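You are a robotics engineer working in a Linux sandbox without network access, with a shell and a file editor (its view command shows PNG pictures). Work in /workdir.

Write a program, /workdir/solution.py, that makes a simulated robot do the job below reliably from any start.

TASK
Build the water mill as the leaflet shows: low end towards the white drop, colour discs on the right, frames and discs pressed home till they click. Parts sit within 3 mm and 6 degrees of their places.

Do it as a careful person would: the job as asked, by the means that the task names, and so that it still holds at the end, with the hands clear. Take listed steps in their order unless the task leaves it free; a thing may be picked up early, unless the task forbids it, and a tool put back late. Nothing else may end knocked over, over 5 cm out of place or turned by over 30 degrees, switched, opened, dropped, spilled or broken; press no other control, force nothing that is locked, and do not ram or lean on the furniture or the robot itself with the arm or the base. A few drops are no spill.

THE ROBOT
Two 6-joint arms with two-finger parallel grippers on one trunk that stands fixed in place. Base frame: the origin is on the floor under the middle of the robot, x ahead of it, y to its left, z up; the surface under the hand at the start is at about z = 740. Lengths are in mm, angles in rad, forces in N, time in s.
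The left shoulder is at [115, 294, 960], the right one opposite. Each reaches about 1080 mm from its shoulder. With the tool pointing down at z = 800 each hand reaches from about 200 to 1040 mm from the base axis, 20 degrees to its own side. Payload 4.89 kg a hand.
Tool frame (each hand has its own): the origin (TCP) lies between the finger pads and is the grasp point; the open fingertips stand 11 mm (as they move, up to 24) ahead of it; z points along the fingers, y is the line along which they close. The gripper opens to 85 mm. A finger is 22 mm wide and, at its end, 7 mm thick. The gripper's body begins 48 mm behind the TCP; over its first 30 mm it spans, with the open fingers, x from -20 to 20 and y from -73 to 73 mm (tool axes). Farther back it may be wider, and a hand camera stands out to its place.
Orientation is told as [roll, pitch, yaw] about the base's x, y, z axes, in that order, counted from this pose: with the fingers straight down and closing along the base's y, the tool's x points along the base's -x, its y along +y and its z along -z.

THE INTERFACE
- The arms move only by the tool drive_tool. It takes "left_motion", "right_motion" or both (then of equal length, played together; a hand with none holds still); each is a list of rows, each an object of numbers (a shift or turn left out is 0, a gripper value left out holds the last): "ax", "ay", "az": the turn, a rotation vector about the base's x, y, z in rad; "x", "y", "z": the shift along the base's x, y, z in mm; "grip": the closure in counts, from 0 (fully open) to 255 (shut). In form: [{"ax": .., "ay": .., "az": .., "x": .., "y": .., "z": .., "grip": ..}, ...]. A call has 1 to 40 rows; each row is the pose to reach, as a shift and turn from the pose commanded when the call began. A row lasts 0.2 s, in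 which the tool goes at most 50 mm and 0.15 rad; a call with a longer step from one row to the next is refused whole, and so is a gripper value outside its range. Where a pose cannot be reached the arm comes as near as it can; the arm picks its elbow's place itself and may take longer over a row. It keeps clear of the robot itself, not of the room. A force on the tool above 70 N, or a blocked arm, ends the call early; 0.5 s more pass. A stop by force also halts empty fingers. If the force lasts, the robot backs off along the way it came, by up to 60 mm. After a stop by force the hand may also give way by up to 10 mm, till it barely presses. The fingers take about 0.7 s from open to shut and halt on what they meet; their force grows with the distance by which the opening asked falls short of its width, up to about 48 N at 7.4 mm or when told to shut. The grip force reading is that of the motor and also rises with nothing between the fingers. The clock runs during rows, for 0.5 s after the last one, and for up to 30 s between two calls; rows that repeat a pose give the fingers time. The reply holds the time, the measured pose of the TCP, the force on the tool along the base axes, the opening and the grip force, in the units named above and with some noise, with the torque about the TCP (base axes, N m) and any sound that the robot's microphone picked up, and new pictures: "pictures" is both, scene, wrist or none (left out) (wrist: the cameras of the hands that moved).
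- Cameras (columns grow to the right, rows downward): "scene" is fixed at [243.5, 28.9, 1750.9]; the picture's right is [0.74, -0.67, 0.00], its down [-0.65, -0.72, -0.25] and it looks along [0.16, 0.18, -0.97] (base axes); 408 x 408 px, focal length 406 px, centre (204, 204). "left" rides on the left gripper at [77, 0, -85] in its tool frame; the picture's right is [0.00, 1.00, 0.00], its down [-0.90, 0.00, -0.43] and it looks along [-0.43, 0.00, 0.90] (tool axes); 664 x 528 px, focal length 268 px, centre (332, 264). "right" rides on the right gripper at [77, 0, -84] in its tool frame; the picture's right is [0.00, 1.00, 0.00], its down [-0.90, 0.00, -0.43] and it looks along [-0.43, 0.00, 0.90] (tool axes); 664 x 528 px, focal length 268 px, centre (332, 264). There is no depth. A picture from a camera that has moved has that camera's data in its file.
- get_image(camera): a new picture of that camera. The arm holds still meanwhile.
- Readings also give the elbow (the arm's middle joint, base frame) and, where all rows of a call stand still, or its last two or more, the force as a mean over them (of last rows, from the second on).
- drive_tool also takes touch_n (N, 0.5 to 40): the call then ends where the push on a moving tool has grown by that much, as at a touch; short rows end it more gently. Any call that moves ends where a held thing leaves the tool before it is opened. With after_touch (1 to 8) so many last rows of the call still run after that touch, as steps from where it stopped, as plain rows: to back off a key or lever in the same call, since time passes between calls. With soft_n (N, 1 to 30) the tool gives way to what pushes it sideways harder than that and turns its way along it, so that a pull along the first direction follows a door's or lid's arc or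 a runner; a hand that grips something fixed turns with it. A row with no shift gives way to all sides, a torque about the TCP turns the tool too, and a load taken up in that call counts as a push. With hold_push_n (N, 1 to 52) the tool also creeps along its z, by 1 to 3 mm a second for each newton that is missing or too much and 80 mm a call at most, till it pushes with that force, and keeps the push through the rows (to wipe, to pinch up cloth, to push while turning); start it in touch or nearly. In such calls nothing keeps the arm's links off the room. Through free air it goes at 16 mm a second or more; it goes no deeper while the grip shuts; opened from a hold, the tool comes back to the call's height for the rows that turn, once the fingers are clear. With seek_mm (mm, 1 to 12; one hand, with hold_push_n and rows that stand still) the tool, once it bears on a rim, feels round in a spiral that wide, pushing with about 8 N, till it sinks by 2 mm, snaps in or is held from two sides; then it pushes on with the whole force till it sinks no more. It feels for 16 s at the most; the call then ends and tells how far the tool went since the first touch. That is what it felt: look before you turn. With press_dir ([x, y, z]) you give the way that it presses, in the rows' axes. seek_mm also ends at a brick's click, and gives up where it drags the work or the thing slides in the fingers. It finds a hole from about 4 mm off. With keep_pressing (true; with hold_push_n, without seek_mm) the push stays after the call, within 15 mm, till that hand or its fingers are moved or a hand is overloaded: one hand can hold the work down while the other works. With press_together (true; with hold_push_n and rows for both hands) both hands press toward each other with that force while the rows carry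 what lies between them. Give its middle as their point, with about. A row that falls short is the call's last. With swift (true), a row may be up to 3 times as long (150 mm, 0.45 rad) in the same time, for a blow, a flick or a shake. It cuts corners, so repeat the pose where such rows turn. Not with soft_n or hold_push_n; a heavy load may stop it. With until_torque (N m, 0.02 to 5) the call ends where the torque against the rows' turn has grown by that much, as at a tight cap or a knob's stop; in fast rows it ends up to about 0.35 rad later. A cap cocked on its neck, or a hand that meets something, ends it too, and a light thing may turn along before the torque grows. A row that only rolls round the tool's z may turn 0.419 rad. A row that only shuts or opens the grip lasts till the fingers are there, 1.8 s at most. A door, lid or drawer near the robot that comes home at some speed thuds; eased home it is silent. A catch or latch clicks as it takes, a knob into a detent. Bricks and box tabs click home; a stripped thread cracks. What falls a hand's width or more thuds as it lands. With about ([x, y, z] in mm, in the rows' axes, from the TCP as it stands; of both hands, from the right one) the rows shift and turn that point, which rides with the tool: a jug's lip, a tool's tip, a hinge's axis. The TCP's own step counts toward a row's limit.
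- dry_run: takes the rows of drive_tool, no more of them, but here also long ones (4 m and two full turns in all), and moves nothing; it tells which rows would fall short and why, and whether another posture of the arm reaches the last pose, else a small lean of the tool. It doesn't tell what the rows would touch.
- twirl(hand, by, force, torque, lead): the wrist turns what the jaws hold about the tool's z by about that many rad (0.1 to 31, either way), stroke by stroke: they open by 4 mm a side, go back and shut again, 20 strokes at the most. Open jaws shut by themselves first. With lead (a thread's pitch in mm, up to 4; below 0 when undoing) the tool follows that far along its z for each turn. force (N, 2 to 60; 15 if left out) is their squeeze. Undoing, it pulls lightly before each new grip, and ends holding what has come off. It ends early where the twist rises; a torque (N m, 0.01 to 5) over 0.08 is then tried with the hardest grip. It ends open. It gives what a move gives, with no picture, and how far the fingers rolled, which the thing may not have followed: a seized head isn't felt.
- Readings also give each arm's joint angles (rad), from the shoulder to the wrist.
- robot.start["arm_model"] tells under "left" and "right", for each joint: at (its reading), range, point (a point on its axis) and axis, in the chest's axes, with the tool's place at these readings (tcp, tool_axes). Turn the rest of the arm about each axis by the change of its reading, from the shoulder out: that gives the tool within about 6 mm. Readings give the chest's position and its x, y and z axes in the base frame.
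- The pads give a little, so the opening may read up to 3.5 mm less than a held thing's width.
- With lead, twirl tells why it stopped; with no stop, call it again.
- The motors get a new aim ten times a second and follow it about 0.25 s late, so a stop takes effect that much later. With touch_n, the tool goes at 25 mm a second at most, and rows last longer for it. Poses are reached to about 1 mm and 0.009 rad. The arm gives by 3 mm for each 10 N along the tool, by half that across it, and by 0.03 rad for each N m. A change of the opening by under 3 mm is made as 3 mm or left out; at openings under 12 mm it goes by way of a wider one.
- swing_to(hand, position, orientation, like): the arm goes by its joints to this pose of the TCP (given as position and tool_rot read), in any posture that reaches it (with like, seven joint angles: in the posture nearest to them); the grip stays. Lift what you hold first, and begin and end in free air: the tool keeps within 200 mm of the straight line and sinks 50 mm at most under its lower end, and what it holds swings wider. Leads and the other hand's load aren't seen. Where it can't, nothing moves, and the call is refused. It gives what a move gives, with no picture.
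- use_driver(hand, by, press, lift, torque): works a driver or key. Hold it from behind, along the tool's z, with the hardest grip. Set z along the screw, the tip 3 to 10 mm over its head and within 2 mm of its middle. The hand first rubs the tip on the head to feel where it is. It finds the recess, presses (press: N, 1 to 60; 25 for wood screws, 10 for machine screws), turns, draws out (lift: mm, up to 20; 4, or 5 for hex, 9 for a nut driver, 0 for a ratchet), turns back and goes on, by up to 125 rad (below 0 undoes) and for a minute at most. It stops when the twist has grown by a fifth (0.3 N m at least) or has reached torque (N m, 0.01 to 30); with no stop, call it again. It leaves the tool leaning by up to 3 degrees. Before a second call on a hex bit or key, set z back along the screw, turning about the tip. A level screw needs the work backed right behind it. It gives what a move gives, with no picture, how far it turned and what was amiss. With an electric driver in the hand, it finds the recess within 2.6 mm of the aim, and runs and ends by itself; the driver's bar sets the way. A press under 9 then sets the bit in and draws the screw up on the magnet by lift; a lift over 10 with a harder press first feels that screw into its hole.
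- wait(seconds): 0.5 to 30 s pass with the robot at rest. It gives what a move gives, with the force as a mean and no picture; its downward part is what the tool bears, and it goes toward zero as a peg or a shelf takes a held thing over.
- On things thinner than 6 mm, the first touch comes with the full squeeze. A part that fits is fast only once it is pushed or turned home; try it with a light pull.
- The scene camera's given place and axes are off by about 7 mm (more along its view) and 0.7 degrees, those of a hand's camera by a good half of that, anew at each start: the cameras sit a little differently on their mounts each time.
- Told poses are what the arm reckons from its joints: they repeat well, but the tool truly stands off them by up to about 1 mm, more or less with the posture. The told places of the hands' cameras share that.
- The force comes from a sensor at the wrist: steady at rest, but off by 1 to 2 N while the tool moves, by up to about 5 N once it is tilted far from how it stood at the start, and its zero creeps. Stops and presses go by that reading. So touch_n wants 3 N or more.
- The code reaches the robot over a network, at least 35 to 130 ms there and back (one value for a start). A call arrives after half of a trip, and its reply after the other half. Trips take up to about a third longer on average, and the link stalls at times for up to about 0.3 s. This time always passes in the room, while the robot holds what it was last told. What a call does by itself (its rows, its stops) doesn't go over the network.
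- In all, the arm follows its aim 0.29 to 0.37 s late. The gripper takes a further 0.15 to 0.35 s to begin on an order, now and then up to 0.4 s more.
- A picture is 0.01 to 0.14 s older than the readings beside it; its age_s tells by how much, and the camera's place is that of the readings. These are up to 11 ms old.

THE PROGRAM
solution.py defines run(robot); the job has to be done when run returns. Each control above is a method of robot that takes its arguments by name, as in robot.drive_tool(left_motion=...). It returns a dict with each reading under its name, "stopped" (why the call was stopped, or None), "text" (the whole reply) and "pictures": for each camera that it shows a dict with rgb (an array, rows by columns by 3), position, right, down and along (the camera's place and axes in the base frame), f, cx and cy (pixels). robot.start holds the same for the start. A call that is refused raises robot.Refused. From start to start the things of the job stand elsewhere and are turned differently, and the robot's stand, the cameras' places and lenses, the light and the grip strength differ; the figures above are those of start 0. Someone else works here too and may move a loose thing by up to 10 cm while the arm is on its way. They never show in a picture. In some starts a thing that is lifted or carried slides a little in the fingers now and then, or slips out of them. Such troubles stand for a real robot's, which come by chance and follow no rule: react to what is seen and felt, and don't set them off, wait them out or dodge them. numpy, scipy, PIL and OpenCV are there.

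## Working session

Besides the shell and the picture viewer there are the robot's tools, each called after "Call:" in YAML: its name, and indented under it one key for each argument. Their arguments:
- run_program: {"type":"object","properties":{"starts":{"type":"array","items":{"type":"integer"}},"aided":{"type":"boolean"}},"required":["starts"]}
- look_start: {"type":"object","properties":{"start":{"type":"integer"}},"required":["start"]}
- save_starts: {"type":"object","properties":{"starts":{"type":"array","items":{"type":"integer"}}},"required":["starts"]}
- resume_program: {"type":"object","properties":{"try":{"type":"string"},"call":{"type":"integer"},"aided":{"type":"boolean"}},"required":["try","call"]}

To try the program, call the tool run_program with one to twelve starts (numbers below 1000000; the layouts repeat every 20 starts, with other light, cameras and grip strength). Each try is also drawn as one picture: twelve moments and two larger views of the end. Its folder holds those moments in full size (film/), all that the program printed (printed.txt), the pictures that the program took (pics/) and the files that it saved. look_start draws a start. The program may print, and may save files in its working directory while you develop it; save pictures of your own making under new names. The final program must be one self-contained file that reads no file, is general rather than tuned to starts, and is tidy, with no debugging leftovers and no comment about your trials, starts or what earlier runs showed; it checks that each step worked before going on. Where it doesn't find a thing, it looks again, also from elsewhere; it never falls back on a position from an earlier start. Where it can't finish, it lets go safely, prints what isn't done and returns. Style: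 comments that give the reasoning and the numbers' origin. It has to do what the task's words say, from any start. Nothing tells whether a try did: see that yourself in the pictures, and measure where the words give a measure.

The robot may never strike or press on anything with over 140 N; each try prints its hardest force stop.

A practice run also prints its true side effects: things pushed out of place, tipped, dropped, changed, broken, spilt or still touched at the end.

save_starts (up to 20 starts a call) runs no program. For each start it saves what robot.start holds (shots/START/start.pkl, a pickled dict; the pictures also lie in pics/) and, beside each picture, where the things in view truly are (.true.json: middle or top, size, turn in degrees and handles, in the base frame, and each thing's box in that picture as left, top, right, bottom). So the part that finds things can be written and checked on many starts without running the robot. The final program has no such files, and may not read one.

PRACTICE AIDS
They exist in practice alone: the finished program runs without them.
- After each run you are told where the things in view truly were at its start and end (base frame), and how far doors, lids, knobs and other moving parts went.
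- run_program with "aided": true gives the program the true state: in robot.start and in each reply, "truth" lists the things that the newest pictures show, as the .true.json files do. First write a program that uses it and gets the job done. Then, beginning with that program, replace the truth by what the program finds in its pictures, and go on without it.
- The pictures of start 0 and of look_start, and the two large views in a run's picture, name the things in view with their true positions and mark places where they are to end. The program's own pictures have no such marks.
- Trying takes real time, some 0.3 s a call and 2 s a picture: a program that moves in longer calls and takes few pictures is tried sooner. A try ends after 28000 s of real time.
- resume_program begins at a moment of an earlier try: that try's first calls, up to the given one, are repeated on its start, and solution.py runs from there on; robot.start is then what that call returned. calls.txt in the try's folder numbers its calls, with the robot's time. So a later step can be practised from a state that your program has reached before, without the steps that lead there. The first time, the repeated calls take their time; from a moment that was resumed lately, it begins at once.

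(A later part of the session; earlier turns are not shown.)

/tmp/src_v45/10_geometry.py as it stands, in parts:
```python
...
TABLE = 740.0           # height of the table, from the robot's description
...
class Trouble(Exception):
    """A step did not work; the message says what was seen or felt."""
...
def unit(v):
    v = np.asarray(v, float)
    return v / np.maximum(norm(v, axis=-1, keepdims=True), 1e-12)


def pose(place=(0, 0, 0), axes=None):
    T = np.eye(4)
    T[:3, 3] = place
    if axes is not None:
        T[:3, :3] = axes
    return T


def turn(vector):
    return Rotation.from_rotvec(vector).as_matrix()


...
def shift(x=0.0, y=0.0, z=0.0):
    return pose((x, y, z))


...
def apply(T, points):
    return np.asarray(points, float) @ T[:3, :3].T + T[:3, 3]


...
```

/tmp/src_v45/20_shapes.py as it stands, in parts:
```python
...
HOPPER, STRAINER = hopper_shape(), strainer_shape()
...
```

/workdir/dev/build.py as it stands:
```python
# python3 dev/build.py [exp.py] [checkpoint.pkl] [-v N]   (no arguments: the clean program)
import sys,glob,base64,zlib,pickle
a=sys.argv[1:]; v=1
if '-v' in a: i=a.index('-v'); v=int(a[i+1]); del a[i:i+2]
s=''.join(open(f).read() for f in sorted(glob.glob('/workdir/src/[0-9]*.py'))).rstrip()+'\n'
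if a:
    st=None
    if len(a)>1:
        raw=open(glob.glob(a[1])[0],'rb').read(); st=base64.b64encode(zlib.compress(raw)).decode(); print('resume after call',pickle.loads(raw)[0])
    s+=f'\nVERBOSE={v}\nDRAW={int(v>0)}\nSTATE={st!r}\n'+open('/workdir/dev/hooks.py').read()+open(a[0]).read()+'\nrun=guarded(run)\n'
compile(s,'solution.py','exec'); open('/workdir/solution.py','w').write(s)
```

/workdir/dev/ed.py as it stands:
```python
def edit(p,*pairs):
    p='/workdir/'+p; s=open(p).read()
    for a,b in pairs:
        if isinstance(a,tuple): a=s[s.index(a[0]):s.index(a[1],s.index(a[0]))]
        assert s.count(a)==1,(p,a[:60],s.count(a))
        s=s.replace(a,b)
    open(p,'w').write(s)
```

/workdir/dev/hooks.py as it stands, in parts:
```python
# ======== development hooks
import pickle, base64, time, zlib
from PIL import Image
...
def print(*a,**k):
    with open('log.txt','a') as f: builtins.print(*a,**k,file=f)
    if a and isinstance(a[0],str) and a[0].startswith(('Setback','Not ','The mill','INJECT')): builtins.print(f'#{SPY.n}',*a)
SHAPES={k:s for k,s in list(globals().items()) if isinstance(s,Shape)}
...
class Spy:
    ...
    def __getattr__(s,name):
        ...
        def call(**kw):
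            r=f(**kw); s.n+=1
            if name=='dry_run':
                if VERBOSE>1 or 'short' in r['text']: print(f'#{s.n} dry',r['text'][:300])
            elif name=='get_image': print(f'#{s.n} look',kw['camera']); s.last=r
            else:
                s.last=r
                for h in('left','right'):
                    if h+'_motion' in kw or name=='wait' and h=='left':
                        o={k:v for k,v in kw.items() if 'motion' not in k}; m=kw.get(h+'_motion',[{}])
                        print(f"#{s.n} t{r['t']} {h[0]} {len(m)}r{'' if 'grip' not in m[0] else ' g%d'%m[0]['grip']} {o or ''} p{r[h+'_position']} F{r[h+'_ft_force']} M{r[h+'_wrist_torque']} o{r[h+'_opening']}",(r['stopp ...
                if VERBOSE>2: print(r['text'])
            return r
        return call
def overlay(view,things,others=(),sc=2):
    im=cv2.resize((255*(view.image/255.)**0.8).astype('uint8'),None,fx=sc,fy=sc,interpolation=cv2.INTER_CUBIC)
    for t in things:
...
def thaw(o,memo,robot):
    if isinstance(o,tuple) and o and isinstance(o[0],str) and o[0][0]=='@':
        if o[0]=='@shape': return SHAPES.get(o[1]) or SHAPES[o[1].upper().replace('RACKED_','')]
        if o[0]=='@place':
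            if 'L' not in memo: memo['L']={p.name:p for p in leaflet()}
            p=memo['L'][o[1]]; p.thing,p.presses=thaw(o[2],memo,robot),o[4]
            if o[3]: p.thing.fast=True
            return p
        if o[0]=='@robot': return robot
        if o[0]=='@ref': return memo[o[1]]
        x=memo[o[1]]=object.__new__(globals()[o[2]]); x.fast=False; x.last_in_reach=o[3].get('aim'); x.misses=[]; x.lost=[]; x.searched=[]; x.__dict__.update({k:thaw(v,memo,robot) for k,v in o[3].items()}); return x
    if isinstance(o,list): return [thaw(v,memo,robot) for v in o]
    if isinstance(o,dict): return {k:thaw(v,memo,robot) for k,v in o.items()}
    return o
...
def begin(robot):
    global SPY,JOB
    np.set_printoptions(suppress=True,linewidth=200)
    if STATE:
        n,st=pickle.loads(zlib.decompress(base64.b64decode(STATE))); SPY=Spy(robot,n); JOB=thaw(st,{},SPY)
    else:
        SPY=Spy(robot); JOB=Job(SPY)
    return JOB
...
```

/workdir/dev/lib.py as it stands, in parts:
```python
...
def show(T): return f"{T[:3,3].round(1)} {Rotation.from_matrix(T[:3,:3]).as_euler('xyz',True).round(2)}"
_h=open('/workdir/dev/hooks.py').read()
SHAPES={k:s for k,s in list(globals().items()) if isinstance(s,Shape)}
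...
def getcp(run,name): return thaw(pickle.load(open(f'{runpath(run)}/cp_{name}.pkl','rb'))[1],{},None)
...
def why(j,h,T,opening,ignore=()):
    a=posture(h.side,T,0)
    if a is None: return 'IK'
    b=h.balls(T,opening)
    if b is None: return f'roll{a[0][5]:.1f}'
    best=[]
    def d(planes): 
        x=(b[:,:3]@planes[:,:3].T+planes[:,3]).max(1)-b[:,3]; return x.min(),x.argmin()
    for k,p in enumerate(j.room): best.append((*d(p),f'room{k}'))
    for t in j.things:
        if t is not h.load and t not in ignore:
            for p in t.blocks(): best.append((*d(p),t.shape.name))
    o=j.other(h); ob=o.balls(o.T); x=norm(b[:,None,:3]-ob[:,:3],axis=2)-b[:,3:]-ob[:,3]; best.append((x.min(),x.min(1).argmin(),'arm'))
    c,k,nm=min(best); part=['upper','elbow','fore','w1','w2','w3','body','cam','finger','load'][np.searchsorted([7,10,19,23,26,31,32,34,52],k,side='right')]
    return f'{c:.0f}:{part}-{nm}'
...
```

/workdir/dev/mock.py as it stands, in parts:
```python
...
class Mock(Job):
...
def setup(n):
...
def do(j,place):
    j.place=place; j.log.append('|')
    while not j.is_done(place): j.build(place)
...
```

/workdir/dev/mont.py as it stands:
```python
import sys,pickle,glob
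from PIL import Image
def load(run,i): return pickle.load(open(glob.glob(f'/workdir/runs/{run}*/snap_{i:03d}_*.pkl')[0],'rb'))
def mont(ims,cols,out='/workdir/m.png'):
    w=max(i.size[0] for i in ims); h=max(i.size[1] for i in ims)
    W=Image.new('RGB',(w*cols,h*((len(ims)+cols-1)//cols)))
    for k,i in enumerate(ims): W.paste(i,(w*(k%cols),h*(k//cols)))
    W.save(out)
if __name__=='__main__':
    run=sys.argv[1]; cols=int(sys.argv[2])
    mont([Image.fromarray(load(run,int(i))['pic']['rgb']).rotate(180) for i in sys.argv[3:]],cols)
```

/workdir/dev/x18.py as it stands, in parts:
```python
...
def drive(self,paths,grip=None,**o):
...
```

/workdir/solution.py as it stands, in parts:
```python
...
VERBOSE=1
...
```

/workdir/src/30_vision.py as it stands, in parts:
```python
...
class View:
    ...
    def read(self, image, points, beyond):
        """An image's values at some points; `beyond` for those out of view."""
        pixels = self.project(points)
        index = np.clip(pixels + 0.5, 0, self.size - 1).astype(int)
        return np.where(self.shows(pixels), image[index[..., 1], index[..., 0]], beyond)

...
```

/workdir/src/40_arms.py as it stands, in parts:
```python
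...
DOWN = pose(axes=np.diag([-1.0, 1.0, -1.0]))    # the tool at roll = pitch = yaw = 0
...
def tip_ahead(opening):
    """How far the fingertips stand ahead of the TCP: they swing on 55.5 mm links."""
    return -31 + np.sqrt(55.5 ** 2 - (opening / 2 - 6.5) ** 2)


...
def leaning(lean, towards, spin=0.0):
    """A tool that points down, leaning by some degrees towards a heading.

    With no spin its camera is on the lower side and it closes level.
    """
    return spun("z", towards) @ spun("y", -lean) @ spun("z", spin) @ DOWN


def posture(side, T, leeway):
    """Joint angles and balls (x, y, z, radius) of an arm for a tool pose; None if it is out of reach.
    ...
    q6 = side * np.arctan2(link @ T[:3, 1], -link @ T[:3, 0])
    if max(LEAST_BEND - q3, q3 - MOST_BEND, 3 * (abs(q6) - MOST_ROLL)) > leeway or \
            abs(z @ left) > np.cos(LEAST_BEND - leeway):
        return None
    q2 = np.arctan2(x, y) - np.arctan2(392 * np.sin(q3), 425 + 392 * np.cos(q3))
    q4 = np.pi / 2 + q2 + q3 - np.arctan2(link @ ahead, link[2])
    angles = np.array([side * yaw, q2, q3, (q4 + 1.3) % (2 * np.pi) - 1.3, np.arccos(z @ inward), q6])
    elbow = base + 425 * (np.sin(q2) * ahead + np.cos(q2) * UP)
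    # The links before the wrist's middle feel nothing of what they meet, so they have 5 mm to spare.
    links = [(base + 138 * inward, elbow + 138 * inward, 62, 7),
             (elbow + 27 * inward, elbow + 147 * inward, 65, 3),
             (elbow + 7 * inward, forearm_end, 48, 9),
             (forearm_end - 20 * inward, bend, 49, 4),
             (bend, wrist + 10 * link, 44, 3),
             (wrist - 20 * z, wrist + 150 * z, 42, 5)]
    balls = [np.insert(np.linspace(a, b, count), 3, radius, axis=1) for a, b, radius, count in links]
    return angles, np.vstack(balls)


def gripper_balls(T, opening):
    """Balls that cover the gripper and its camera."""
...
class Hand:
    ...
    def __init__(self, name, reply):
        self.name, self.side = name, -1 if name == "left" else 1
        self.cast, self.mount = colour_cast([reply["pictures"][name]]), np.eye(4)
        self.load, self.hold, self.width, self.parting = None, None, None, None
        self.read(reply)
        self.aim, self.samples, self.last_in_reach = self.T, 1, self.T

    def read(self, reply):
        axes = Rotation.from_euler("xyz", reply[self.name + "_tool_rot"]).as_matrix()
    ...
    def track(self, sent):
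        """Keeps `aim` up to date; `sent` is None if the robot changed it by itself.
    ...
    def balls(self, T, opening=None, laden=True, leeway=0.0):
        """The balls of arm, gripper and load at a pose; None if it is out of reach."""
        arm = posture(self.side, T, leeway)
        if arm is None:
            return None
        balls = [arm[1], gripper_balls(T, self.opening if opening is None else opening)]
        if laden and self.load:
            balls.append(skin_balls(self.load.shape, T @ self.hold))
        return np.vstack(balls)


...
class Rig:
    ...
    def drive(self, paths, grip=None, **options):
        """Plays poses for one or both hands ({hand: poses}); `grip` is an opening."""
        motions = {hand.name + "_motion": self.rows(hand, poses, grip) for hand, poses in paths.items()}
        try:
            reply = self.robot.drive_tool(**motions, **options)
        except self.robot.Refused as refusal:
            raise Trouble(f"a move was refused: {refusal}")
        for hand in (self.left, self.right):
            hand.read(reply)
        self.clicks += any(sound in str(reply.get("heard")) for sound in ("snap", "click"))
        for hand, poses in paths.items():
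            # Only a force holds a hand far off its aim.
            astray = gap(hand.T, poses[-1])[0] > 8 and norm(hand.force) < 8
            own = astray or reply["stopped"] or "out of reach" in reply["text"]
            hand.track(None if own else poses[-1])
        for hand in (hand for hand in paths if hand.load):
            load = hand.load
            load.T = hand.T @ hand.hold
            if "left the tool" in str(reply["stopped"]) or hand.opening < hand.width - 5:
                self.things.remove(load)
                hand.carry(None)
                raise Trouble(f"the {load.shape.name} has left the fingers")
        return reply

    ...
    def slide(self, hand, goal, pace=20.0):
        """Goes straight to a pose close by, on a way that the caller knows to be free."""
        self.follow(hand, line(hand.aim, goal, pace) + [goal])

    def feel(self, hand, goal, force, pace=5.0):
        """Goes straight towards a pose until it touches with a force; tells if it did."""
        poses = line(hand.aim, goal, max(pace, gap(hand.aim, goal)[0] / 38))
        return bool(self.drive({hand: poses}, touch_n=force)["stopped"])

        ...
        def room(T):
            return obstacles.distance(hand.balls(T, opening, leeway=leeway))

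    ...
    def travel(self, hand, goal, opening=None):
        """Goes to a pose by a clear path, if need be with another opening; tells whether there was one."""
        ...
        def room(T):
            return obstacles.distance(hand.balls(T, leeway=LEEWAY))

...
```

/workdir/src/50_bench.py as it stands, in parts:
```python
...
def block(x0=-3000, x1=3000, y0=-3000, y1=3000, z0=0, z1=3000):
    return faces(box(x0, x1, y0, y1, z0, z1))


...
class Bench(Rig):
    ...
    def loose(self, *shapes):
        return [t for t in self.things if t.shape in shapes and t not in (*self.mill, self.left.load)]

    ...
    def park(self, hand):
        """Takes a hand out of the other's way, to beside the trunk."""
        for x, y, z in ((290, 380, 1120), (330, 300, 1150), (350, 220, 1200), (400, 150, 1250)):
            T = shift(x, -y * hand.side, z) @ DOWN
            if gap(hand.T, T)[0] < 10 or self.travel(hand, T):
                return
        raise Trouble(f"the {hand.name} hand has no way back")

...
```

```bash
cd /workdir && cat > dev/x19.py <<'E'
def leant(r): return [l for l in r['text'].split('\n') if 'leant' in l or 'blocked' in l]
def creep(j,h,way,n,stepmm=1.5):
    T0=h.aim; F0=h.force
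    for k in range(n):
        r=j.drive({h:[shift(*np.array(way)*stepmm)@h.aim]*2})
        if leant(r) or norm(h.force-F0)>5: break
    b=posture(h.side,h.T,0.3)[1]; z=h.T[:3,2]; w=h.T[:3,3]-241.8*z
    builtins.print(k,leant(r),'tcp',h.T[:3,3],'z',z.round(2),'dF',h.force-F0,'fore end',b[18,:3].round(1),'bend',b[22,:3].round(1),'wrist',w.round(1),'model x',(h.balls(h.T,leeway=.3)@[1,0,0,1]).max().round(1))
    j.slide(h,T0)
def run(robot):
    j=begin(robot); R,L=j.right,j.left
    for h in (R,L): h.read(robot.start); h.track(None)
    j.park(L); j.park(R)
    j.room=[block(z1=TABLE),block(y0=601),block(x0=900),block(x0=285,y1=-290,z1=910),block(x0=425,y1=-360,z1=1200),block(x0=600,z1=1020)]
    T=shift(790,300,1150)@leaning(60,0,0)
    if j.travel(L,T,0):
        j.feel(L,shift(x=130)@T,4,4); wall=apply(L.T,[(x,0,tip_ahead(0)) for x in (-11,11)])[:,0].max(); builtins.print('wall',wall,L.force); j.slide(L,T)
        j.room[2]=block(x0=wall)
        for lean in (10,40,75):
            T=shift(600,250,1130)@leaning(lean,180,180)
            for _ in range(4):
                b=L.balls(T,leeway=.3); T=shift(x=wall-30-(b[:,0]+b[:,3]).max())@T
            if j.travel(L,T,0): creep(j,L,(1,0,0),40)
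            else: builtins.print('no way',lean)
    j.park(L)
    T=shift(440,-120,1100)@leaning(90,60,0)
    b=posture(1,T,0.3)[1]; T=shift(z=910+85-b[18,2])@T
    if j.travel(R,T,0): creep(j,R,(0,0,-1),30)
    else: builtins.print('no way')
E
cat > /tmp/a.py <<'E'
exec(open('dev/lib.py').read())
j=getcp('48_79','150'); R=j.right; L=j.left
R.T=R.aim=shift(290,-380,1120)@DOWN
j.room=[block(z1=TABLE),block(y0=601),block(x0=900),block(x0=285,y1=-290,z1=910),block(x0=425,y1=-360,z1=1200),block(x0=600,z1=1020)]
print([why(j,L,shift(x,300,1150)@leaning(60,0,0),0) for x in (790,900)])
wall=890
for lean in (10,40,75):
  for sp in (0,180,90,-90):
    T=shift(600,250,1130)@leaning(lean,180,sp)
    try:
      for _ in range(4):
        b=L.balls(T,0,leeway=.3); T=shift(x=wall-30-(b[:,0]+b[:,3]).max())@T
      print(lean,sp,T[:3,3].round(),why(j,L,T,0))
    except Exception: print(lean,sp,'none',T[:3,3].round())
L.T=L.aim=shift(290,380,1120)@DOWN
T=shift(440,-120,1100)@leaning(90,60,0)
b=posture(1,T,0.3)[1]; T=shift(z=910+85-b[18,2])@T; print(why(j,R,T,0),b[18],b[22])
E
python3 /tmp/a.py
```

```text
['76:w1-frame', '-25:finger-room2']
10 0 none [ 600.  250. 1130.]
10 180 [ 764.  250. 1130.] 40:w2-room2
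10 90 [ 764.  250. 1130.] 40:w2-room2
10 -90 [ 764.  250. 1130.] 40:w2-room2
40 0 none [ 600.  250. 1130.]
40 180 [ 650.  250. 1130.] 40:w3-room2
40 90 [ 650.  250. 1130.] 40:w3-room2
40 -90 [ 650.  250. 1130.] 40:w3-room2
75 0 none [ 600.  250. 1130.]
75 180 none [ 600.  250. 1130.]
75 90 none [ 600.  250. 1130.]
75 -90 none [ 600.  250. 1130.]
IK [ 297.15685943 -454.49490459 1000.           48.        ] [ 319.1        -329.40494264 1000.           49.        ]
```

```bash
cd /workdir && sed -i 's/(10,40,75)/(10,40,55)/; s/T=shift(440,-120,1100)@leaning(90,60,0)/T=shift(480,-110,1100)@leaning(90,60,0)/' dev/x19.py /tmp/a.py && python3 /tmp/a.py | tail -5 && python3 dev/build.py dev/x19.py runs/048_start79/cp_150.pkl
```

```text
55 0 none [ 600.  250. 1130.]
55 180 [ 604.  250. 1130.] 40:w3-room2
55 90 [ 604.  250. 1130.] 40:w3-room2
55 -90 [ 604.  250. 1130.] 40:w3-room2
17:w1-room4 [ 344.63818749 -445.57885428 1000.           48.        ] [ 359.1        -319.40494264 1000.           49.        ]
resume after call 150
```

Call:
resume_program:
  try: "048_start79"
  call: 157

```text
start 79: the program ran to its end; ended at 339 s after 51 calls; force stops 0; side effects: none; picture: runs/054_start79/film.png
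truly, at the start (base frame, mm): mill basin middle [394.0, 146.0, 753.0], turned -95.0 degrees; paddle wheel middle [504.0, -128.0, 787.0], turned 92.0 degrees; paddle wheel middle [404.0, -125.0, 787.0], turned 92.0 degrees; yellow bridge middle [433.0, 357.0, 773.0], turned 3.0 degrees; orange hopper middle [309.0, -50.0, 784.0], turned -92.0 degrees; hopper strainer middle [307.0, -180.0, 763.0], turned -89.0 degrees; side frame middle [427.0, 513.0, 836.0], turned -87.0 degrees; colour disc middle [287.0, 469.0, 753.0], turned -62.0 degrees; side frame middle [430.0, 456.0, 836.0], turned -87.0 degrees; colour disc middle [292.0, 369.0, 753.0], turned -37.0 degrees; frame tray middle [385.0, 419.0, 752.0], turned -87.0 degrees; water mill leaflet middle [742.0, 67.0, 873.0], turned -80.0 degrees; wheel tray middle [412.0, -118.0, 753.0], turned -92.0 degrees
truly, at the end (base frame, mm): mill basin middle [397.0, 144.0, 753.0], turned -95.0 degrees; paddle wheel middle [425.0, 134.0, 891.0], turned 175.0 degrees; paddle wheel middle [357.0, 140.0, 816.0], turned 175.0 degrees; yellow bridge middle [433.0, 357.0, 773.0], turned 3.0 degrees; orange hopper middle [309.0, -50.0, 784.0], turned -92.0 degrees; hopper strainer middle [307.0, -180.0, 763.0], turned -89.0 degrees; side frame middle [413.0, 195.0, 835.0], turned -95.0 degrees; colour disc middle [287.0, 469.0, 753.0], turned -62.0 degrees; side frame middle [404.0, 92.0, 835.0], turned -95.0 degrees; colour disc middle [351.0, 75.0, 816.0], turned 176.0 degrees; mini oven door middle [477.0, -561.0, 1053.0], turned to -0.0 degrees (shut 0.0, open 88.0); water mill leaflet middle [742.0, 67.0, 873.0], turned -80.0 degrees
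truly, parts that move: mini oven door turns from 0 (shut) to 88 (open) degrees: -0 at the start, -0 to -0 on the way, -0 at the end
wall 900.5812208580593 [-0.9  0.4  0.4]
after #201, mill 6: TypeError("'NoneType' object is not subscriptable")
```

```bash
cd /workdir && tail -62 runs/054_start79/log.txt | cut -c1-170 | awk 'NR<12 || NR>44'
```

```text
#152 t270.0 l 14r  p[289.6, 380.4, 1120.3] F[0.2, 0.5, -1.0] M[-0.07, 0.02, -0.02] o0.0  
#154 t275.2 r 20r  p[290.0, -379.7, 1119.0] F[0.4, 0.0, -0.7] M[0.0, 0.08, -0.01] o0.0  
#155 t276.1 r 1r  p[290.3, -380.0, 1120.1] F[0.0, 0.0, 0.0] M[0.0, 0.01, -0.03] o0.0  
#157 t279.5 l 12r g255  p[790.0, 300.2, 1149.3] F[-1.1, 0.2, 0.4] M[0.06, 0.0, 0.01] o0.0  
#158 t284.9 l 33r {'touch_n': 4} p[874.2, 300.2, 1149.4] F[-0.9, 0.4, 0.4] M[0.03, 0.01, -0.01] o0.0 stopped in row 23 (left hand): the force on the tool changed by as mu
#159 t286.9 l 6r  p[790.2, 300.2, 1150.8] F[0.2, 0.3, 0.7] M[0.07, 0.14, -0.02] o0.0  
#161 t289.9 l 10r g255  p[774.4, 249.6, 1130.5] F[-0.4, 1.1, -0.3] M[-0.17, -0.04, 0.03] o0.0  
#162 t291.0 l 2r  p[776.8, 249.8, 1130.2] F[0.7, 1.0, -0.1] M[-0.18, 0.1, 0.02] o0.0  
#163 t292.2 l 2r  p[777.6, 250.2, 1130.1] F[0.0, 0.3, -0.3] M[-0.07, -0.01, 0.0] o0.0  
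#164 t293.4 l 2r  p[779.0, 249.6, 1130.2] F[-0.4, 0.7, -1.2] M[-0.12, -0.05, 0.01] o0.0  
#165 t294.6 l 2r  p[780.6, 250.4, 1130.2] F[-0.6, 0.5, -1.3] M[-0.09, -0.05, 0.02] o0.0  
#199 t336.1 l 2r  p[818.3, 251.5, 1125.9] F[-0.5, 0.7, -0.7] M[-0.13, -0.04, 0.01] o0.0  
#200 t337.2 l 2r  p[819.2, 252.1, 1125.2] F[0.0, 0.3, -0.2] M[-0.07, 0.01, 0.01] o0.0  
#201 t338.6 l 2r  p[820.0, 251.6, 1124.6] F[0.1, 0.7, -0.2] M[-0.13, 0.02, 0.02] o0.0  
Traceback (most recent call last):
  File "solution.py", line 2358, in run
    try: f(robot)
         ~^^^^^^^
  File "solution.py", line 2411, in run
    if j.travel(L,T,0): creep(j,L,(1,0,0),40)
                        ~~~~~^^^^^^^^^^^^^^^^
  File "solution.py", line 2395, in creep
    b=posture(h.side,h.T,0.3)[1]; z=h.T[:3,2]; w=h.T[:3,3]-241.8*z
      ~~~~~~~~~~~~~~~~~~~~~~~^^^
TypeError: 'NoneType' object is not subscriptable
```

```bash
cd /workdir && sed -i 's/T=shift(600,250,1130)@leaning(lean,180,180)/T=shift(650,370,1010)@leaning(lean,180,180)/; s/block(x0=600,z1=1020)/block(x0=600,y1=300,z1=1020)/' dev/x19.py && sed -i 's/shift(600,250,1130)/shift(650,370,1010)/; s/block(x0=600,z1=1020)/block(x0=600,y1=300,z1=1020)/; s/^wall=890/wall=900/' /tmp/a.py && python3 /tmp/a.py | grep " 180 " && python3 dev/build.py dev/x19.py runs/048_start79/cp_150.pkl
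```

```text
10 180 [ 774.  370. 1010.] 20:finger-room5
40 180 [ 660.  370. 1010.] 17:finger-room5
55 180 [ 614.  370. 1010.] 6:finger-room5
resume after call 150
```

Call:
resume_program:
  try: "048_start79"
  call: 157

```text
start 79: the program ran to its end; ended at 398 s after 100 calls; force stops 0; side effects: none; picture: runs/055_start79/film.png
truly, at the start (base frame, mm): mill basin middle [394.0, 146.0, 753.0], turned -95.0 degrees; paddle wheel middle [504.0, -128.0, 787.0], turned 92.0 degrees; paddle wheel middle [404.0, -125.0, 787.0], turned 92.0 degrees; yellow bridge middle [433.0, 357.0, 773.0], turned 3.0 degrees; orange hopper middle [309.0, -50.0, 784.0], turned -92.0 degrees; hopper strainer middle [307.0, -180.0, 763.0], turned -89.0 degrees; side frame middle [427.0, 513.0, 836.0], turned -87.0 degrees; colour disc middle [287.0, 469.0, 753.0], turned -62.0 degrees; side frame middle [430.0, 456.0, 836.0], turned -87.0 degrees; colour disc middle [292.0, 369.0, 753.0], turned -37.0 degrees; frame tray middle [385.0, 419.0, 752.0], turned -87.0 degrees; water mill leaflet middle [742.0, 67.0, 873.0], turned -80.0 degrees; wheel tray middle [412.0, -118.0, 753.0], turned -92.0 degrees
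truly, at the end (base frame, mm): mill basin middle [397.0, 144.0, 753.0], turned -95.0 degrees; paddle wheel middle [425.0, 134.0, 891.0], turned 175.0 degrees; paddle wheel middle [357.0, 140.0, 816.0], turned 175.0 degrees; yellow bridge middle [433.0, 357.0, 773.0], turned 3.0 degrees; orange hopper middle [309.0, -50.0, 784.0], turned -92.0 degrees; hopper strainer middle [307.0, -180.0, 763.0], turned -89.0 degrees; side frame middle [413.0, 195.0, 835.0], turned -95.0 degrees; colour disc middle [287.0, 469.0, 753.0], turned -62.0 degrees; side frame middle [404.0, 92.0, 835.0], turned -95.0 degrees; colour disc middle [351.0, 75.0, 816.0], turned 176.0 degrees; wheel tray middle [412.0, -118.0, 753.0], turned -92.0 degrees; frame tray middle [385.0, 419.0, 752.0], turned -87.0 degrees; water mill leaflet middle [742.0, 67.0, 873.0], turned -80.0 degrees
truly, parts that move: mini oven door turns from 0 (shut) to 88 (open) degrees: -0 at the start, -0 to -0 on the way, -0 at the end
wall 900.5782598078496 [-1.9 -0.1  0.9]
27 ['the left wrist leant on something, up to 12 N'] tcp [ 816.3  370.2 1010.3] z [-0.17 -0.   -0.99] dF [0.2 0.2 0.3] fore end [ 745.9  486.9 1265.5] bend [ 759.5  360.6 1265.5] wrist [ 857.4  371.2 1248.6] model x 911.2
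18 ['the left wrist leant on something, up to 17 N'] tcp [ 687.5  370.  1010.5] z [-0.64  0.   -0.76] dF [-0.1 -0.1  0.2] fore end [ 753.6  488.  1259.6] bend [ 767.3  361.8 1259.6] wrist [ 843.5  370.  1195.3] model x 898.4
18 ['the left wrist leant on something, up to 11 N'] tcp [ 641.6  369.9 1010.6] z [-0.82 -0.   -0.58] dF [-0.1 -0.6  0.1] fore end [ 768.2  490.5 1231.3] bend [ 782.   364.2 1231.3] wrist [ 839.4  370.5 1149.7] model x 897.8
10 ['the right forearm leant on something, up to 53 N'] tcp [ 479.7 -110.6 1080.2] z [0.5  0.86 0.01] dF [ 0.  -0.2  0.9] fore end [ 345.4 -446.   978.4] bend [ 360.  -319.9  978.4] wrist [ 358.2 -319.6 1078.4] model x 509.2
```

```bash
cd /workdir
cat > /tmp/e.py <<'E'
exec(open('dev/ed.py').read())
edit('src/40_arms.py',
(("    # The links before the wrist's middle feel","    balls = [np.insert"),'''    # The links feel nothing of what they meet, so these radii are 4 to 5 mm more than those measured by touch.
    forearm = unit(forearm_end - elbow - 7 * inward)
    links = [(base + 138 * inward, elbow + 138 * inward, 62, 7),
             (elbow + 27 * inward, elbow + 147 * inward, 65, 3),
             (elbow + 7 * inward, forearm_end + 11 * forearm, 63, 11),
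             (forearm_end - 10 * inward, bend, 49, 4),
             (bend - 25 * link, wrist, 44, 4),
             (wrist - 28 * z, wrist + 150 * z, 43, 6)]
'''),
("        self.aim, self.samples, self.last_in_reach = self.T, 1, self.T\n","        self.aim, self.samples, self.last_in_reach = self.T, 1, self.T\n        self.caution = 0.0      # added to the arm's radii once it has touched something\n"),
("        balls = [arm[1], gripper_balls(","        balls = [arm[1] + (0, 0, 0, self.caution), gripper_balls("),
("""            hand.track(None if own else poses[-1])
""","""            hand.track(None if own else poses[-1])
            if "blocked" in str(reply["stopped"]) or "leant on" in reply["text"]:
                hand.caution = min(hand.caution + 5, 15)
"""))
edit('dev/hooks.py',("x.fast=False;","x.fast=False; x.caution=0.0;"),
("                if VERBOSE>2: print(r['text'])\n","""                if VERBOSE>2: print(r['text'])
            for l in r['text'].split('\\n'):
                if name!='dry_run' and not re.match(r'(t|left_.*|right_.*|chest .*|heard|.* joints allow.*|stopped.*|pictures?.*|picture .*):',l) and 'stopped in row' not in l and l.strip(): print('NOTE' if 'leant' in l else 'note',l[:200])
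"""),("import pickle, base64, time, zlib","import pickle, base64, time, zlib, re"),("'The mill','INJECT'","'The mill','INJECT','NOTE'"))
edit('dev/lib.py',("[7,10,19,23,26,31,32,34,52]","[7,10,21,25,29,35,36,38,56]"))
E
python3 /tmp/e.py; cat dev/ed.py; cat dev/mock.py dev/mockall.sh
```

```text
def edit(p,*pairs):
    p='/workdir/'+p; s=open(p).read()
    for a,b in pairs:
        if isinstance(a,tuple): a=s[s.index(a[0]):s.index(a[1],s.index(a[0]))]
        assert s.count(a)==1,(p,a[:60],s.count(a))
        s=s.replace(a,b)
    open(p,'w').write(s)
# offline reach check: perfect robot, true things
exec(open('/workdir/dev/lib.py').read())
_fit=fit
def fit(views,*a,**k): return _fit(views,*a,**k) if views else None
class Fake:
    class Refused(Exception): pass
    def __init__(s,st): s.start=st
class Mock(Job):
    def reachable(s,hand,poses): return True
    def drive(s,paths,grip=None,**o):
        for h,p in paths.items():
            if not h.can_follow([h.aim]+list(p)): s.log.append('!follow')
            if h.load: s.high=max(s.high,max(apply(T@h.hold,h.load.shape.skin)[:,2].min() for T in p)-TABLE)
            h.T=h.aim=p[-1]; s.rowcount+=len(p)
            if grip is not None: h.opening=grip if grip or not s.width else s.width
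            if h.load: h.load.T=h.T@h.hold
        s.clicks+=1
        return {'stopped':None}
    def look(s,h): return 1
    def measure(s,h,*a,**k): pass
    def refind(s,v,t): return True
    def misplaced(s,*a): return False
    def fit_mill(s,*a): return True
    def look_round(s,p,d,c=3,u=None):
        v=super().look_round(p,d,c,u); s.log.append(f'v{len(v)}'); return []
    def examine(s,shape,p,f): s.log.append('turned'); s.things.append(s.cur); s.cur.T=righted(shape,s.cur.T); return s.cur
    def usable(s,hand,thing,grips,T=None):
        for g in super().usable(hand,thing,grips,T):
            if T is None: s.width=g[0].width
            yield g
    def take(s,hand,thing,grips,*a):
        s.cur=thing; s.high=0
        g=super().take(hand,thing,grips,*a); s.width=0; s.log.append(('R' if hand is s.right else '')+(f'g{s.place.grips.index(g)}' if g in s.place.grips else f'spare(w{g.width})' if g else 'none')); return g
    def fit_in(s,*a): super().fit_in(*a); s.log.append(f'h{s.high:.0f}')
    def feel(s,h,goal,force,*a):
        s.drive({h:[shift(z=5*(force==4))@goal]}); return a==(1.5,)
    def poke(s,hand,p,w,t):
        s.clicks=0; T=super().poke(hand,p,w,t); s.log.append('-' if T is None else f'{hand.name[0]}{np.degrees(np.arccos(-T[2,2])):.0f}'); return T
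def truth(n):
    out={}
    for f in glob.glob(f'/workdir/shots/{n}/pics/*.true.json'):
        for t in json.load(open(f))['things']: out[(t['name'],tuple(t['centre']))]=t
    return list(out.values())
def setup(n):
    st=pickle.load(open(f'/workdir/shots/{n}/start.pkl','rb')); j=Mock(Fake(st)); j.log=[]; j.width=0; j.rowcount=0; j.high=0
    for t in true_things(truth(n)):
        if t.shape is DISC: t.T=shift(*t.place)
        j.things.append(t)
    fr=sorted(j.loose(FRAME),key=lambda t:t.place[1])
    if sum(t.shape is TRAY for t in j.things)<2: j.things.append(Thing(TRAY,fr[0].T@shift(-47,-35,-9)))
    j.basin=[t for t in j.things if t.shape is BASIN][0]; j.mill=[j.basin]
    for t in j.things:
        if t.shape is TRAY: j.trays[1 if t.place[1]>j.basin.place[1] else -1]=t
    for t in j.loose(WHEEL): t.T=shift(*t.place)@spun('z',heading(j.trays[-1].T))@shift(y=9)
    j.things+=[Thing(STANDS[t.shape],t.T) for t in j.loose(WHEEL,HOPPER)]+[Thing(RACK,fr[0].T@shift(y=28.5))]
    j.furnish(); return j
def do(j,place):
    j.place=place; j.log.append('|')
    while not j.is_done(place): j.build(place)
if __name__=='__main__':
    for n in map(int,sys.argv[1:]) if sys.argv[1:] else range(20):
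        j=setup(n); t0=time.time()
        if j.missing(): j.log.append(f'(missing {len(j.missing())})')
        try:
            j.park(j.right)
            for place in j.places: do(j,place)
            j.log.append('|'); j.look_round(apply(j.basin.T,(0,0,170)),330); j.park(j.left)
        except Trouble as e: j.log.append(f'FAIL {place.name}: {e!r}')
        print(n,' '.join(j.log).replace(' | ','|'),j.rowcount,f'{time.time()-t0:.0f}s',flush=True)
cd /workdir; (python3 dev/mock.py 0 1 2 3 4 5 6 7 8 9 > /tmp/m1.txt 2>&1 &  python3 dev/mock.py 10 11 12 13 14 15 16 17 18 19 > /tmp/m2.txt 2>&1; wait); cat /tmp/m1.txt /tmp/m2.txt
```

```bash
cd /workdir && cat /tmp/m1.txt /tmp/m2.txt > /tmp/m_old.txt; time bash dev/mockall.sh > /tmp/m_new.txt; cat /tmp/m_new.txt | cut -c1-170; echo; diff <(sed 's/ h[0-9]*//g; s/ [0-9]* [0-9]*s$//' /tmp/m_old.txt) <(sed 's/ h[0-9]*//g; s/ [0-9]* [0-9]*s$//' /tmp/m_new.txt) | grep '^[<>]'
```

```text
0 | g0 h75 l0|g0 h75 l0|g0 h183|g0 h203|g0 h163 l40 r32|g0 h218 l40 r32|g0 h202|g0 h244|g2 h298|v3 894 13s
1 | g4 h116 l0|g0 h194 l0|g0 h183|g1 h189|g5 h52 l32 r40|g3 h127 l40 r40|g0 h432|g0 h244|g6 h298|v3 1005 19s
2 | g0 h75 l0|g0 h75 l0|g0 h183|g0 h203|g0 h163 l40 r32|g0 h218 l40 r25|g0 h202|g0 h244|g0 h298|v3 911 12s
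3 | g0 h75 l0|g0 h75 l0|g0 h183|g5 h347|g1 h163 l40 r32|g0 h218 l40 r25|g0 h202|g0 h244|g6 h298|v3 918 16s
4 | g0 h75 l0|g0 h75 l0|g0 h183|g0 h203|g3 h187 l32 r32|g0 h218 l32 r25|g0 h202|g0 h244|g2 h298|v3 899 18s
5 | g0 h75 l0|g0 h75 l0|g0 h183|g1 h204|g1 h188 l32 r32|g0 h218 l32 r32|g0 h202|g0 h244|g6 h298|v3 897 13s
6 | g0 h75 l0|g0 h75 l0|g0 h113|g5 h212|g0 h143 l32 r32|g0 h218 l32 r40|g0 h202|g0 h244|g6 h298|v3 908 9s
7 | g0 h75 l0|g0 h75 l0|g0 h163|g0 h188|g0 h163 l40 r25|g6 h218 l40 r35|g0 h217|g0 h244|g0 h298|v3 918 8s
8 | g0 h195 l0|g0 h75 l0|g0 h183|g3 h208|g51 h209 l40 r32|g1 h218 l32 r32|g1 h432|g0 h244|g6 h298|v3 962 11s
9 | g0 h75 l0|g0 h75 l0|g0 h163|g1 h204|g0 h163 l40 r32|g0 h218 l40 r25|g0 h202|g0 h244|g2 h298|v3 894 7s
10 | g0 h75 l0|g0 h75 l0|g0 h163|g1 h204|g0 h163 l40 r32|g0 h218 l40 r32|g0 h202|g0 h244|g2 h298|v3 892 13s
11 | g0 h75 l0|g0 h75 l0|g0 h183|g0 h203|g0 h162 l40 r32|g0 h218 l40 r25|g0 h217|g0 h244|g2 h298|v3 917 13s
12 | g0 h75 l0|g0 h75 l0|g0 h163|g0 h188|g0 h143 l40 r32|g0 h218 l40 r40|g0 h202|g0 h244|g0 h298|v3 905 13s
13 | g0 h75 l0|g0 h75 l0|g0 h163|g0 h188|g0 h163 l40 - FAIL lower disc: Trouble('there is no way to press the lower disc') 399 8s
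14 | g0 h75 l0|g0 h75 l0|g0 h163|g0 h188|g0 h143 l40 - FAIL lower disc: Trouble('there is no way to press the lower disc') 395 12s
15 | g0 h75 l0|g0 h75 l0|g0 h163|g0 h188|g0 h188 l40 - FAIL lower disc: Trouble('there is no way to press the lower disc') 404 6s
16 | g0 h75 l0|g0 h75 l0|g0 h183|g0 h203|g1 h188 l40 r32|g0 h218 l32 r25|g0 h202|g0 h244|g2 h298|v3 908 14s
17 | g0 h75 l0|g0 h75 l0|g0 h183|g0 h203|g80 h180 l40 - FAIL lower disc: Trouble('there is no way to press the lower disc') 397 6s
18 | g0 h75 l0|g0 h75 l0|g0 h163|g0 h188|g0 h143 l32 r32|g0 h218 l32 r25|g0 h217|g0 h244|g0 h298|v3 905 11s
19 | g0 h75 l0|g0 h75 l0|g0 h183|g1 h204|g0 h163 l40 r32|g6 h218 l40 r32|g0 h202|g0 h244|g6 h298|v3 928 8s

< 0 | g0 l0|g0 l0|g0|g0|g0 l40 r40|g0 l40 r40|g0|g0|g2|v3
< 1 | g20 l0|g12 l0|g0|g1|g5 l32 r40|g2 l40 r40|g0|g0|g6|v3
< 2 | g0 l0|g0 l0|g0|g0|g0 l40 r40|g0 l40 r25|g0|g0|g0|v3
< 3 | g0 l0|g0 l0|g0|g0|g1 l40 r32|g0 l40 r32|g0|g0|g2|v3
< 4 | g0 l0|g0 l0|g0|g0|g3 l32 r32|g0 l32 r32|g0|g0|g2|v3
< 5 | g0 l0|g0 l0|g0|g1|g3 l32 r40|g0 l32 r40|g0|g0|g6|v3
< 6 | g0 l0|g0 l0|g0|g3|g0 l25 r40|g0 l32 r40|g0|g0|g2|v3
< 7 | g0 l0|g0 l0|g0|g0|g0 l40 r32|g2 l40 r25|g0|g0|g0|v3
< 8 | g4 l0|g0 l0|g0|g0|g3 l32 r40|g1 l32 r40|g1|g0|g2|v3
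< 9 | g0 l0|g0 l0|g0|g0|g0 l40 r32|g0 l40 r32|g0|g0|g2|v3
< 10 | g0 l0|g0 l0|g0|g0|g0 l40 r40|g0 l40 r40|g0|g0|g0|v3
< 11 | g0 l0|g0 l0|g0|g0|g0 l40 r40|g0 l40 r32|g0|g0|g0|v3
< 12 | g0 l0|g0 l0|g0|g0|g0 l40 r40|g0 l40 r32|g0|g0|g0|v3
< 13 | g0 l0|g0 l0|g0|g0|g0 l40 r35|g0 l40 r35|g0|g0|g0|v3
< 14 | g0 l0|g0 l0|g0|g0|g0 l40 r32|g0 l32 r40|g0|g0|g0|v3
< 15 | g0 l0|g0 l0|g0|g0|g0 l40 r25|g0 l40 r35|g0|g0|g0|v3
< 16 | g0 l0|g0 l0|g0|g0|g0 l40 r40|g0 l32 r40|g0|g0|g2|v3
< 17 | g0 l0|g0 l0|g0|g0|g80 l40 r25|g4 l40 r35|g0|g0|g2|v3
< 18 | g0 l0|g0 l0|g0|g0|g0 l32 r40|g0 l32 r32|g0|g0|g0|v3
< 19 | g0 l0|g0 l0|g0|g1|g0 l40 r40|g6 l32 r40|g0|g0|g6|v3
> 0 | g0 l0|g0 l0|g0|g0|g0 l40 r32|g0 l40 r32|g0|g0|g2|v3
> 1 | g4 l0|g0 l0|g0|g1|g5 l32 r40|g3 l40 r40|g0|g0|g6|v3
> 2 | g0 l0|g0 l0|g0|g0|g0 l40 r32|g0 l40 r25|g0|g0|g0|v3
> 3 | g0 l0|g0 l0|g0|g5|g1 l40 r32|g0 l40 r25|g0|g0|g6|v3
> 4 | g0 l0|g0 l0|g0|g0|g3 l32 r32|g0 l32 r25|g0|g0|g2|v3
> 5 | g0 l0|g0 l0|g0|g1|g1 l32 r32|g0 l32 r32|g0|g0|g6|v3
> 6 | g0 l0|g0 l0|g0|g5|g0 l32 r32|g0 l32 r40|g0|g0|g6|v3
> 7 | g0 l0|g0 l0|g0|g0|g0 l40 r25|g6 l40 r35|g0|g0|g0|v3
> 8 | g0 l0|g0 l0|g0|g3|g51 l40 r32|g1 l32 r32|g1|g0|g6|v3
> 9 | g0 l0|g0 l0|g0|g1|g0 l40 r32|g0 l40 r25|g0|g0|g2|v3
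> 10 | g0 l0|g0 l0|g0|g1|g0 l40 r32|g0 l40 r32|g0|g0|g2|v3
> 11 | g0 l0|g0 l0|g0|g0|g0 l40 r32|g0 l40 r25|g0|g0|g2|v3
> 12 | g0 l0|g0 l0|g0|g0|g0 l40 r32|g0 l40 r40|g0|g0|g0|v3
> 13 | g0 l0|g0 l0|g0|g0|g0 l40 - FAIL lower disc: Trouble('there is no way to press the lower disc')
> 14 | g0 l0|g0 l0|g0|g0|g0 l40 - FAIL lower disc: Trouble('there is no way to press the lower disc')
> 15 | g0 l0|g0 l0|g0|g0|g0 l40 - FAIL lower disc: Trouble('there is no way to press the lower disc')
> 16 | g0 l0|g0 l0|g0|g0|g1 l40 r32|g0 l32 r25|g0|g0|g2|v3
> 17 | g0 l0|g0 l0|g0|g0|g80 l40 - FAIL lower disc: Trouble('there is no way to press the lower disc')
> 18 | g0 l0|g0 l0|g0|g0|g0 l32 r32|g0 l32 r25|g0|g0|g0|v3
> 19 | g0 l0|g0 l0|g0|g1|g0 l40 r32|g6 l40 r32|g0|g0|g6|v3
real	2m9.921s
user	3m42.637s
sys	0m0.498s
```

```bash
cd /workdir && cat > /tmp/a.py <<'E'
exec(open('dev/mock.py').read().split("if __name__")[0])
for n in (13,14,15,17):
    j=setup(n)
    def poke(hand,point,way,turns,j=j):
        if hand is j.left: return Mock.poke(j,hand,point,way,turns)
        towards=np.degrees(np.arctan2(way[1],way[0]))
        print(n,'point',point.round(),'tray',j.trays[-1].place.round(),'hopper',j.loose(HOPPER)[0].place.round())
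        for roll in (0,-25,25,-45,45):
            out=[]
            for lean in (15,25,32,40,50,60):
                o=[]
                for spin in (0,180):
                    axes=pose(axes=turn(np.radians(roll)*hand.side*way))@leaning(lean,towards,spin)
                    edges=apply(axes,[(x,0,tip_ahead(0)) for x in (-11,11)])
                    T=shift(*point-edges[edges@way>(edges@way).max()-1].mean(0))@axes
                    o.append(why(j,hand,shift(*-15*way)@T,0))
                out.append(f'{lean}: '+'/'.join(o))
            print('  ',roll,'  '.join(out))
        raise Trouble('x')
    j.poke=poke
    try:
        j.park(j.right)
        for place in j.places: do(j,place)
    except Trouble: pass
E
python3 /tmp/a.py
```

```text
13 point [608. 272. 816.] tray [603.  94. 740.] hopper [497. 158. 748.]
   0 15: 11:fore-room4/11:fore-room4  25: -12:fore-room4/-12:fore-room4  32: -20:fore-room4/-20:fore-room4  40: -36:fore-room4/-36:fore-room4  50: -55:fore-room4/-55:fore-room4  60: -95:fore-room3/-95:fore-room3
   -25 15: 16:finger-disc/16:finger-disc  25: -8:fore-room3/-8:fore-room3  32: -28:fore-room3/-28:fore-room3  40: -53:fore-room3/-53:fore-room3  50: -90:fore-room3/-90:fore-room3  60: -121:fore-room3/-121:fore-room3
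   25 15: IK/IK  25: -27:fore-room4/-27:fore-room4  32: -43:fore-room4/-43:fore-room4  40: -47:fore-room4/-47:fore-room4  50: -71:fore-room4/-71:fore-room4  60: -75:fore-room4/-75:fore-room4
   -45 15: -1:finger-hopper/-1:finger-hopper  25: -32:fore-room3/-32:fore-room3  32: -56:fore-room3/-56:fore-room3  40: -79:fore-room3/-79:fore-room3  50: -105:fore-room3/-105:fore-room3  60: -126:fore-room3/-126:fore-room3
   45 15: IK/IK  25: IK/IK  32: IK/IK  40: -61:fore-room4/-61:fore-room4  50: -77:fore-room4/-77:fore-room4  60: IK/IK
14 point [691. 277. 816.] tray [676.  98. 740.] hopper [570. 161. 748.]
   0 15: 16:finger-disc/16:finger-disc  25: 9:fore-room4/9:fore-room4  32: -12:fore-room4/-12:fore-room4  40: -19:fore-room4/-19:fore-room4  50: -55:fore-room3/-55:fore-room3  60: -107:fore-room3/-107:fore-room3
   -25 15: 16:finger-disc/16:finger-disc  25: -1:fore-room3/-1:fore-room3  32: -28:fore-room3/-28:fore-room3  40: -56:fore-room3/-56:fore-room3  50: -85:fore-room3/-85:fore-room3  60: -108:fore-room3/-108:fore-room3
   25 15: IK/IK  25: IK/IK  32: -36:fore-room4/-36:fore-room4  40: -43:fore-room4/-43:fore-room4  50: -63:fore-room4/-63:fore-room4  60: -95:fore-room3/-95:fore-room3
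   -45 15: 3:finger-hopper/3:finger-hopper  25: -21:fore-room3/-21:fore-room3  32: -34:fore-room3/-34:fore-room3  40: -57:fore-room3/-57:fore-room3  50: -87:fore-room3/-87:fore-room3  60: -110:fore-room3/-110:fore-room3
   45 15: IK/IK  25: IK/IK  32: IK/IK  40: IK/IK  50: -66:fore-room4/-66:fore-room4  60: IK/IK
15 point [657. 215. 816.] tray [622.  29. 740.] hopper [516.  93. 748.]
   0 15: 16:finger-disc/16:finger-disc  25: 5:fore-room4/5:fore-room4  32: -13:fore-room4/-13:fore-room4  40: -29:fore-room4/-29:fore-room4  50: -43:fore-room4/-43:fore-room4  60: -83:fore-room3/-83:fore-room3
   -25 15: 16:finger-disc/16:finger-disc  25: -7:fore-room3/-7:fore-room3  32: -25:fore-room3/-25:fore-room3  40: -50:fore-room3/-50:fore-room3  50: -85:fore-room3/-85:fore-room3  60: -115:fore-room3/-115:fore-room3
   25 15: IK/IK  25: -15:fore-room4/-15:fore-room4  32: -28:fore-room4/-28:fore-room4  40: -40:fore-room4/-40:fore-room4  50: -50:fore-room4/-50:fore-room4  60: -69:fore-room4/-69:fore-room4
   -45 15: 1:fore-room3/1:fore-room3  25: -25:fore-room3/-25:fore-room3  32: -50:fore-room3/-50:fore-room3  40: -75:fore-room3/-75:fore-room3  50: -101:fore-room3/-101:fore-room3  60: -120:fore-room3/-120:fore-room3
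   45 15: IK/IK  25: IK/IK  32: IK/IK  40: -58:w3-room7/-58:w3-room7  50: -55:fore-room4/-55:fore-room4  60: -69:fore-room4/-69:fore-room4
17 point [378. 173. 816.] tray [412.  -5. 740.] hopper [311.  66. 748.]
   0 15: 13:fore-room4/13:fore-room4  25: -3:fore-room4/-3:fore-room4  32: -13:fore-room4/-13:fore-room4  40: -28:fore-room4/-28:fore-room4  50: -62:fore-room3/-62:fore-room3  60: -113:fore-room3/-113:fore-room3
   -25 15: 10:finger-hopper/10:finger-hopper  25: -4:fore-room3/-4:fore-room3  32: -31:fore-room3/-31:fore-room3  40: -59:fore-room3/-59:fore-room3  50: -89:fore-room3/-89:fore-room3  60: -112:fore-room3/-112:fore-room3
   25 15: -20:fore-room4/-20:fore-room4  25: -31:fore-room4/-31:fore-room4  32: -34:fore-room4/-34:fore-room4  40: -48:fore-room4/-48:fore-room4  50: -55:fore-room4/-55:fore-room4  60: -100:fore-room3/-100:fore-room3
   -45 15: -2:finger-hopper/-2:finger-hopper  25: -6:finger-hopper/-6:finger-hopper  32: -21:fore-room3/-21:fore-room3  40: -48:fore-room3/-48:fore-room3  50: -78:fore-room3/-78:fore-room3  60: -101:fore-room3/-101:fore-room3
   45 15: -30:fore-room4/-30:fore-room4  25: -38:fore-room4/-38:fore-room4  32: -54:fore-room4/-54:fore-room4  40: -58:fore-room4/-58:fore-room4  50: -65:fore-room4/-65:fore-room4  60: IK/IK
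```

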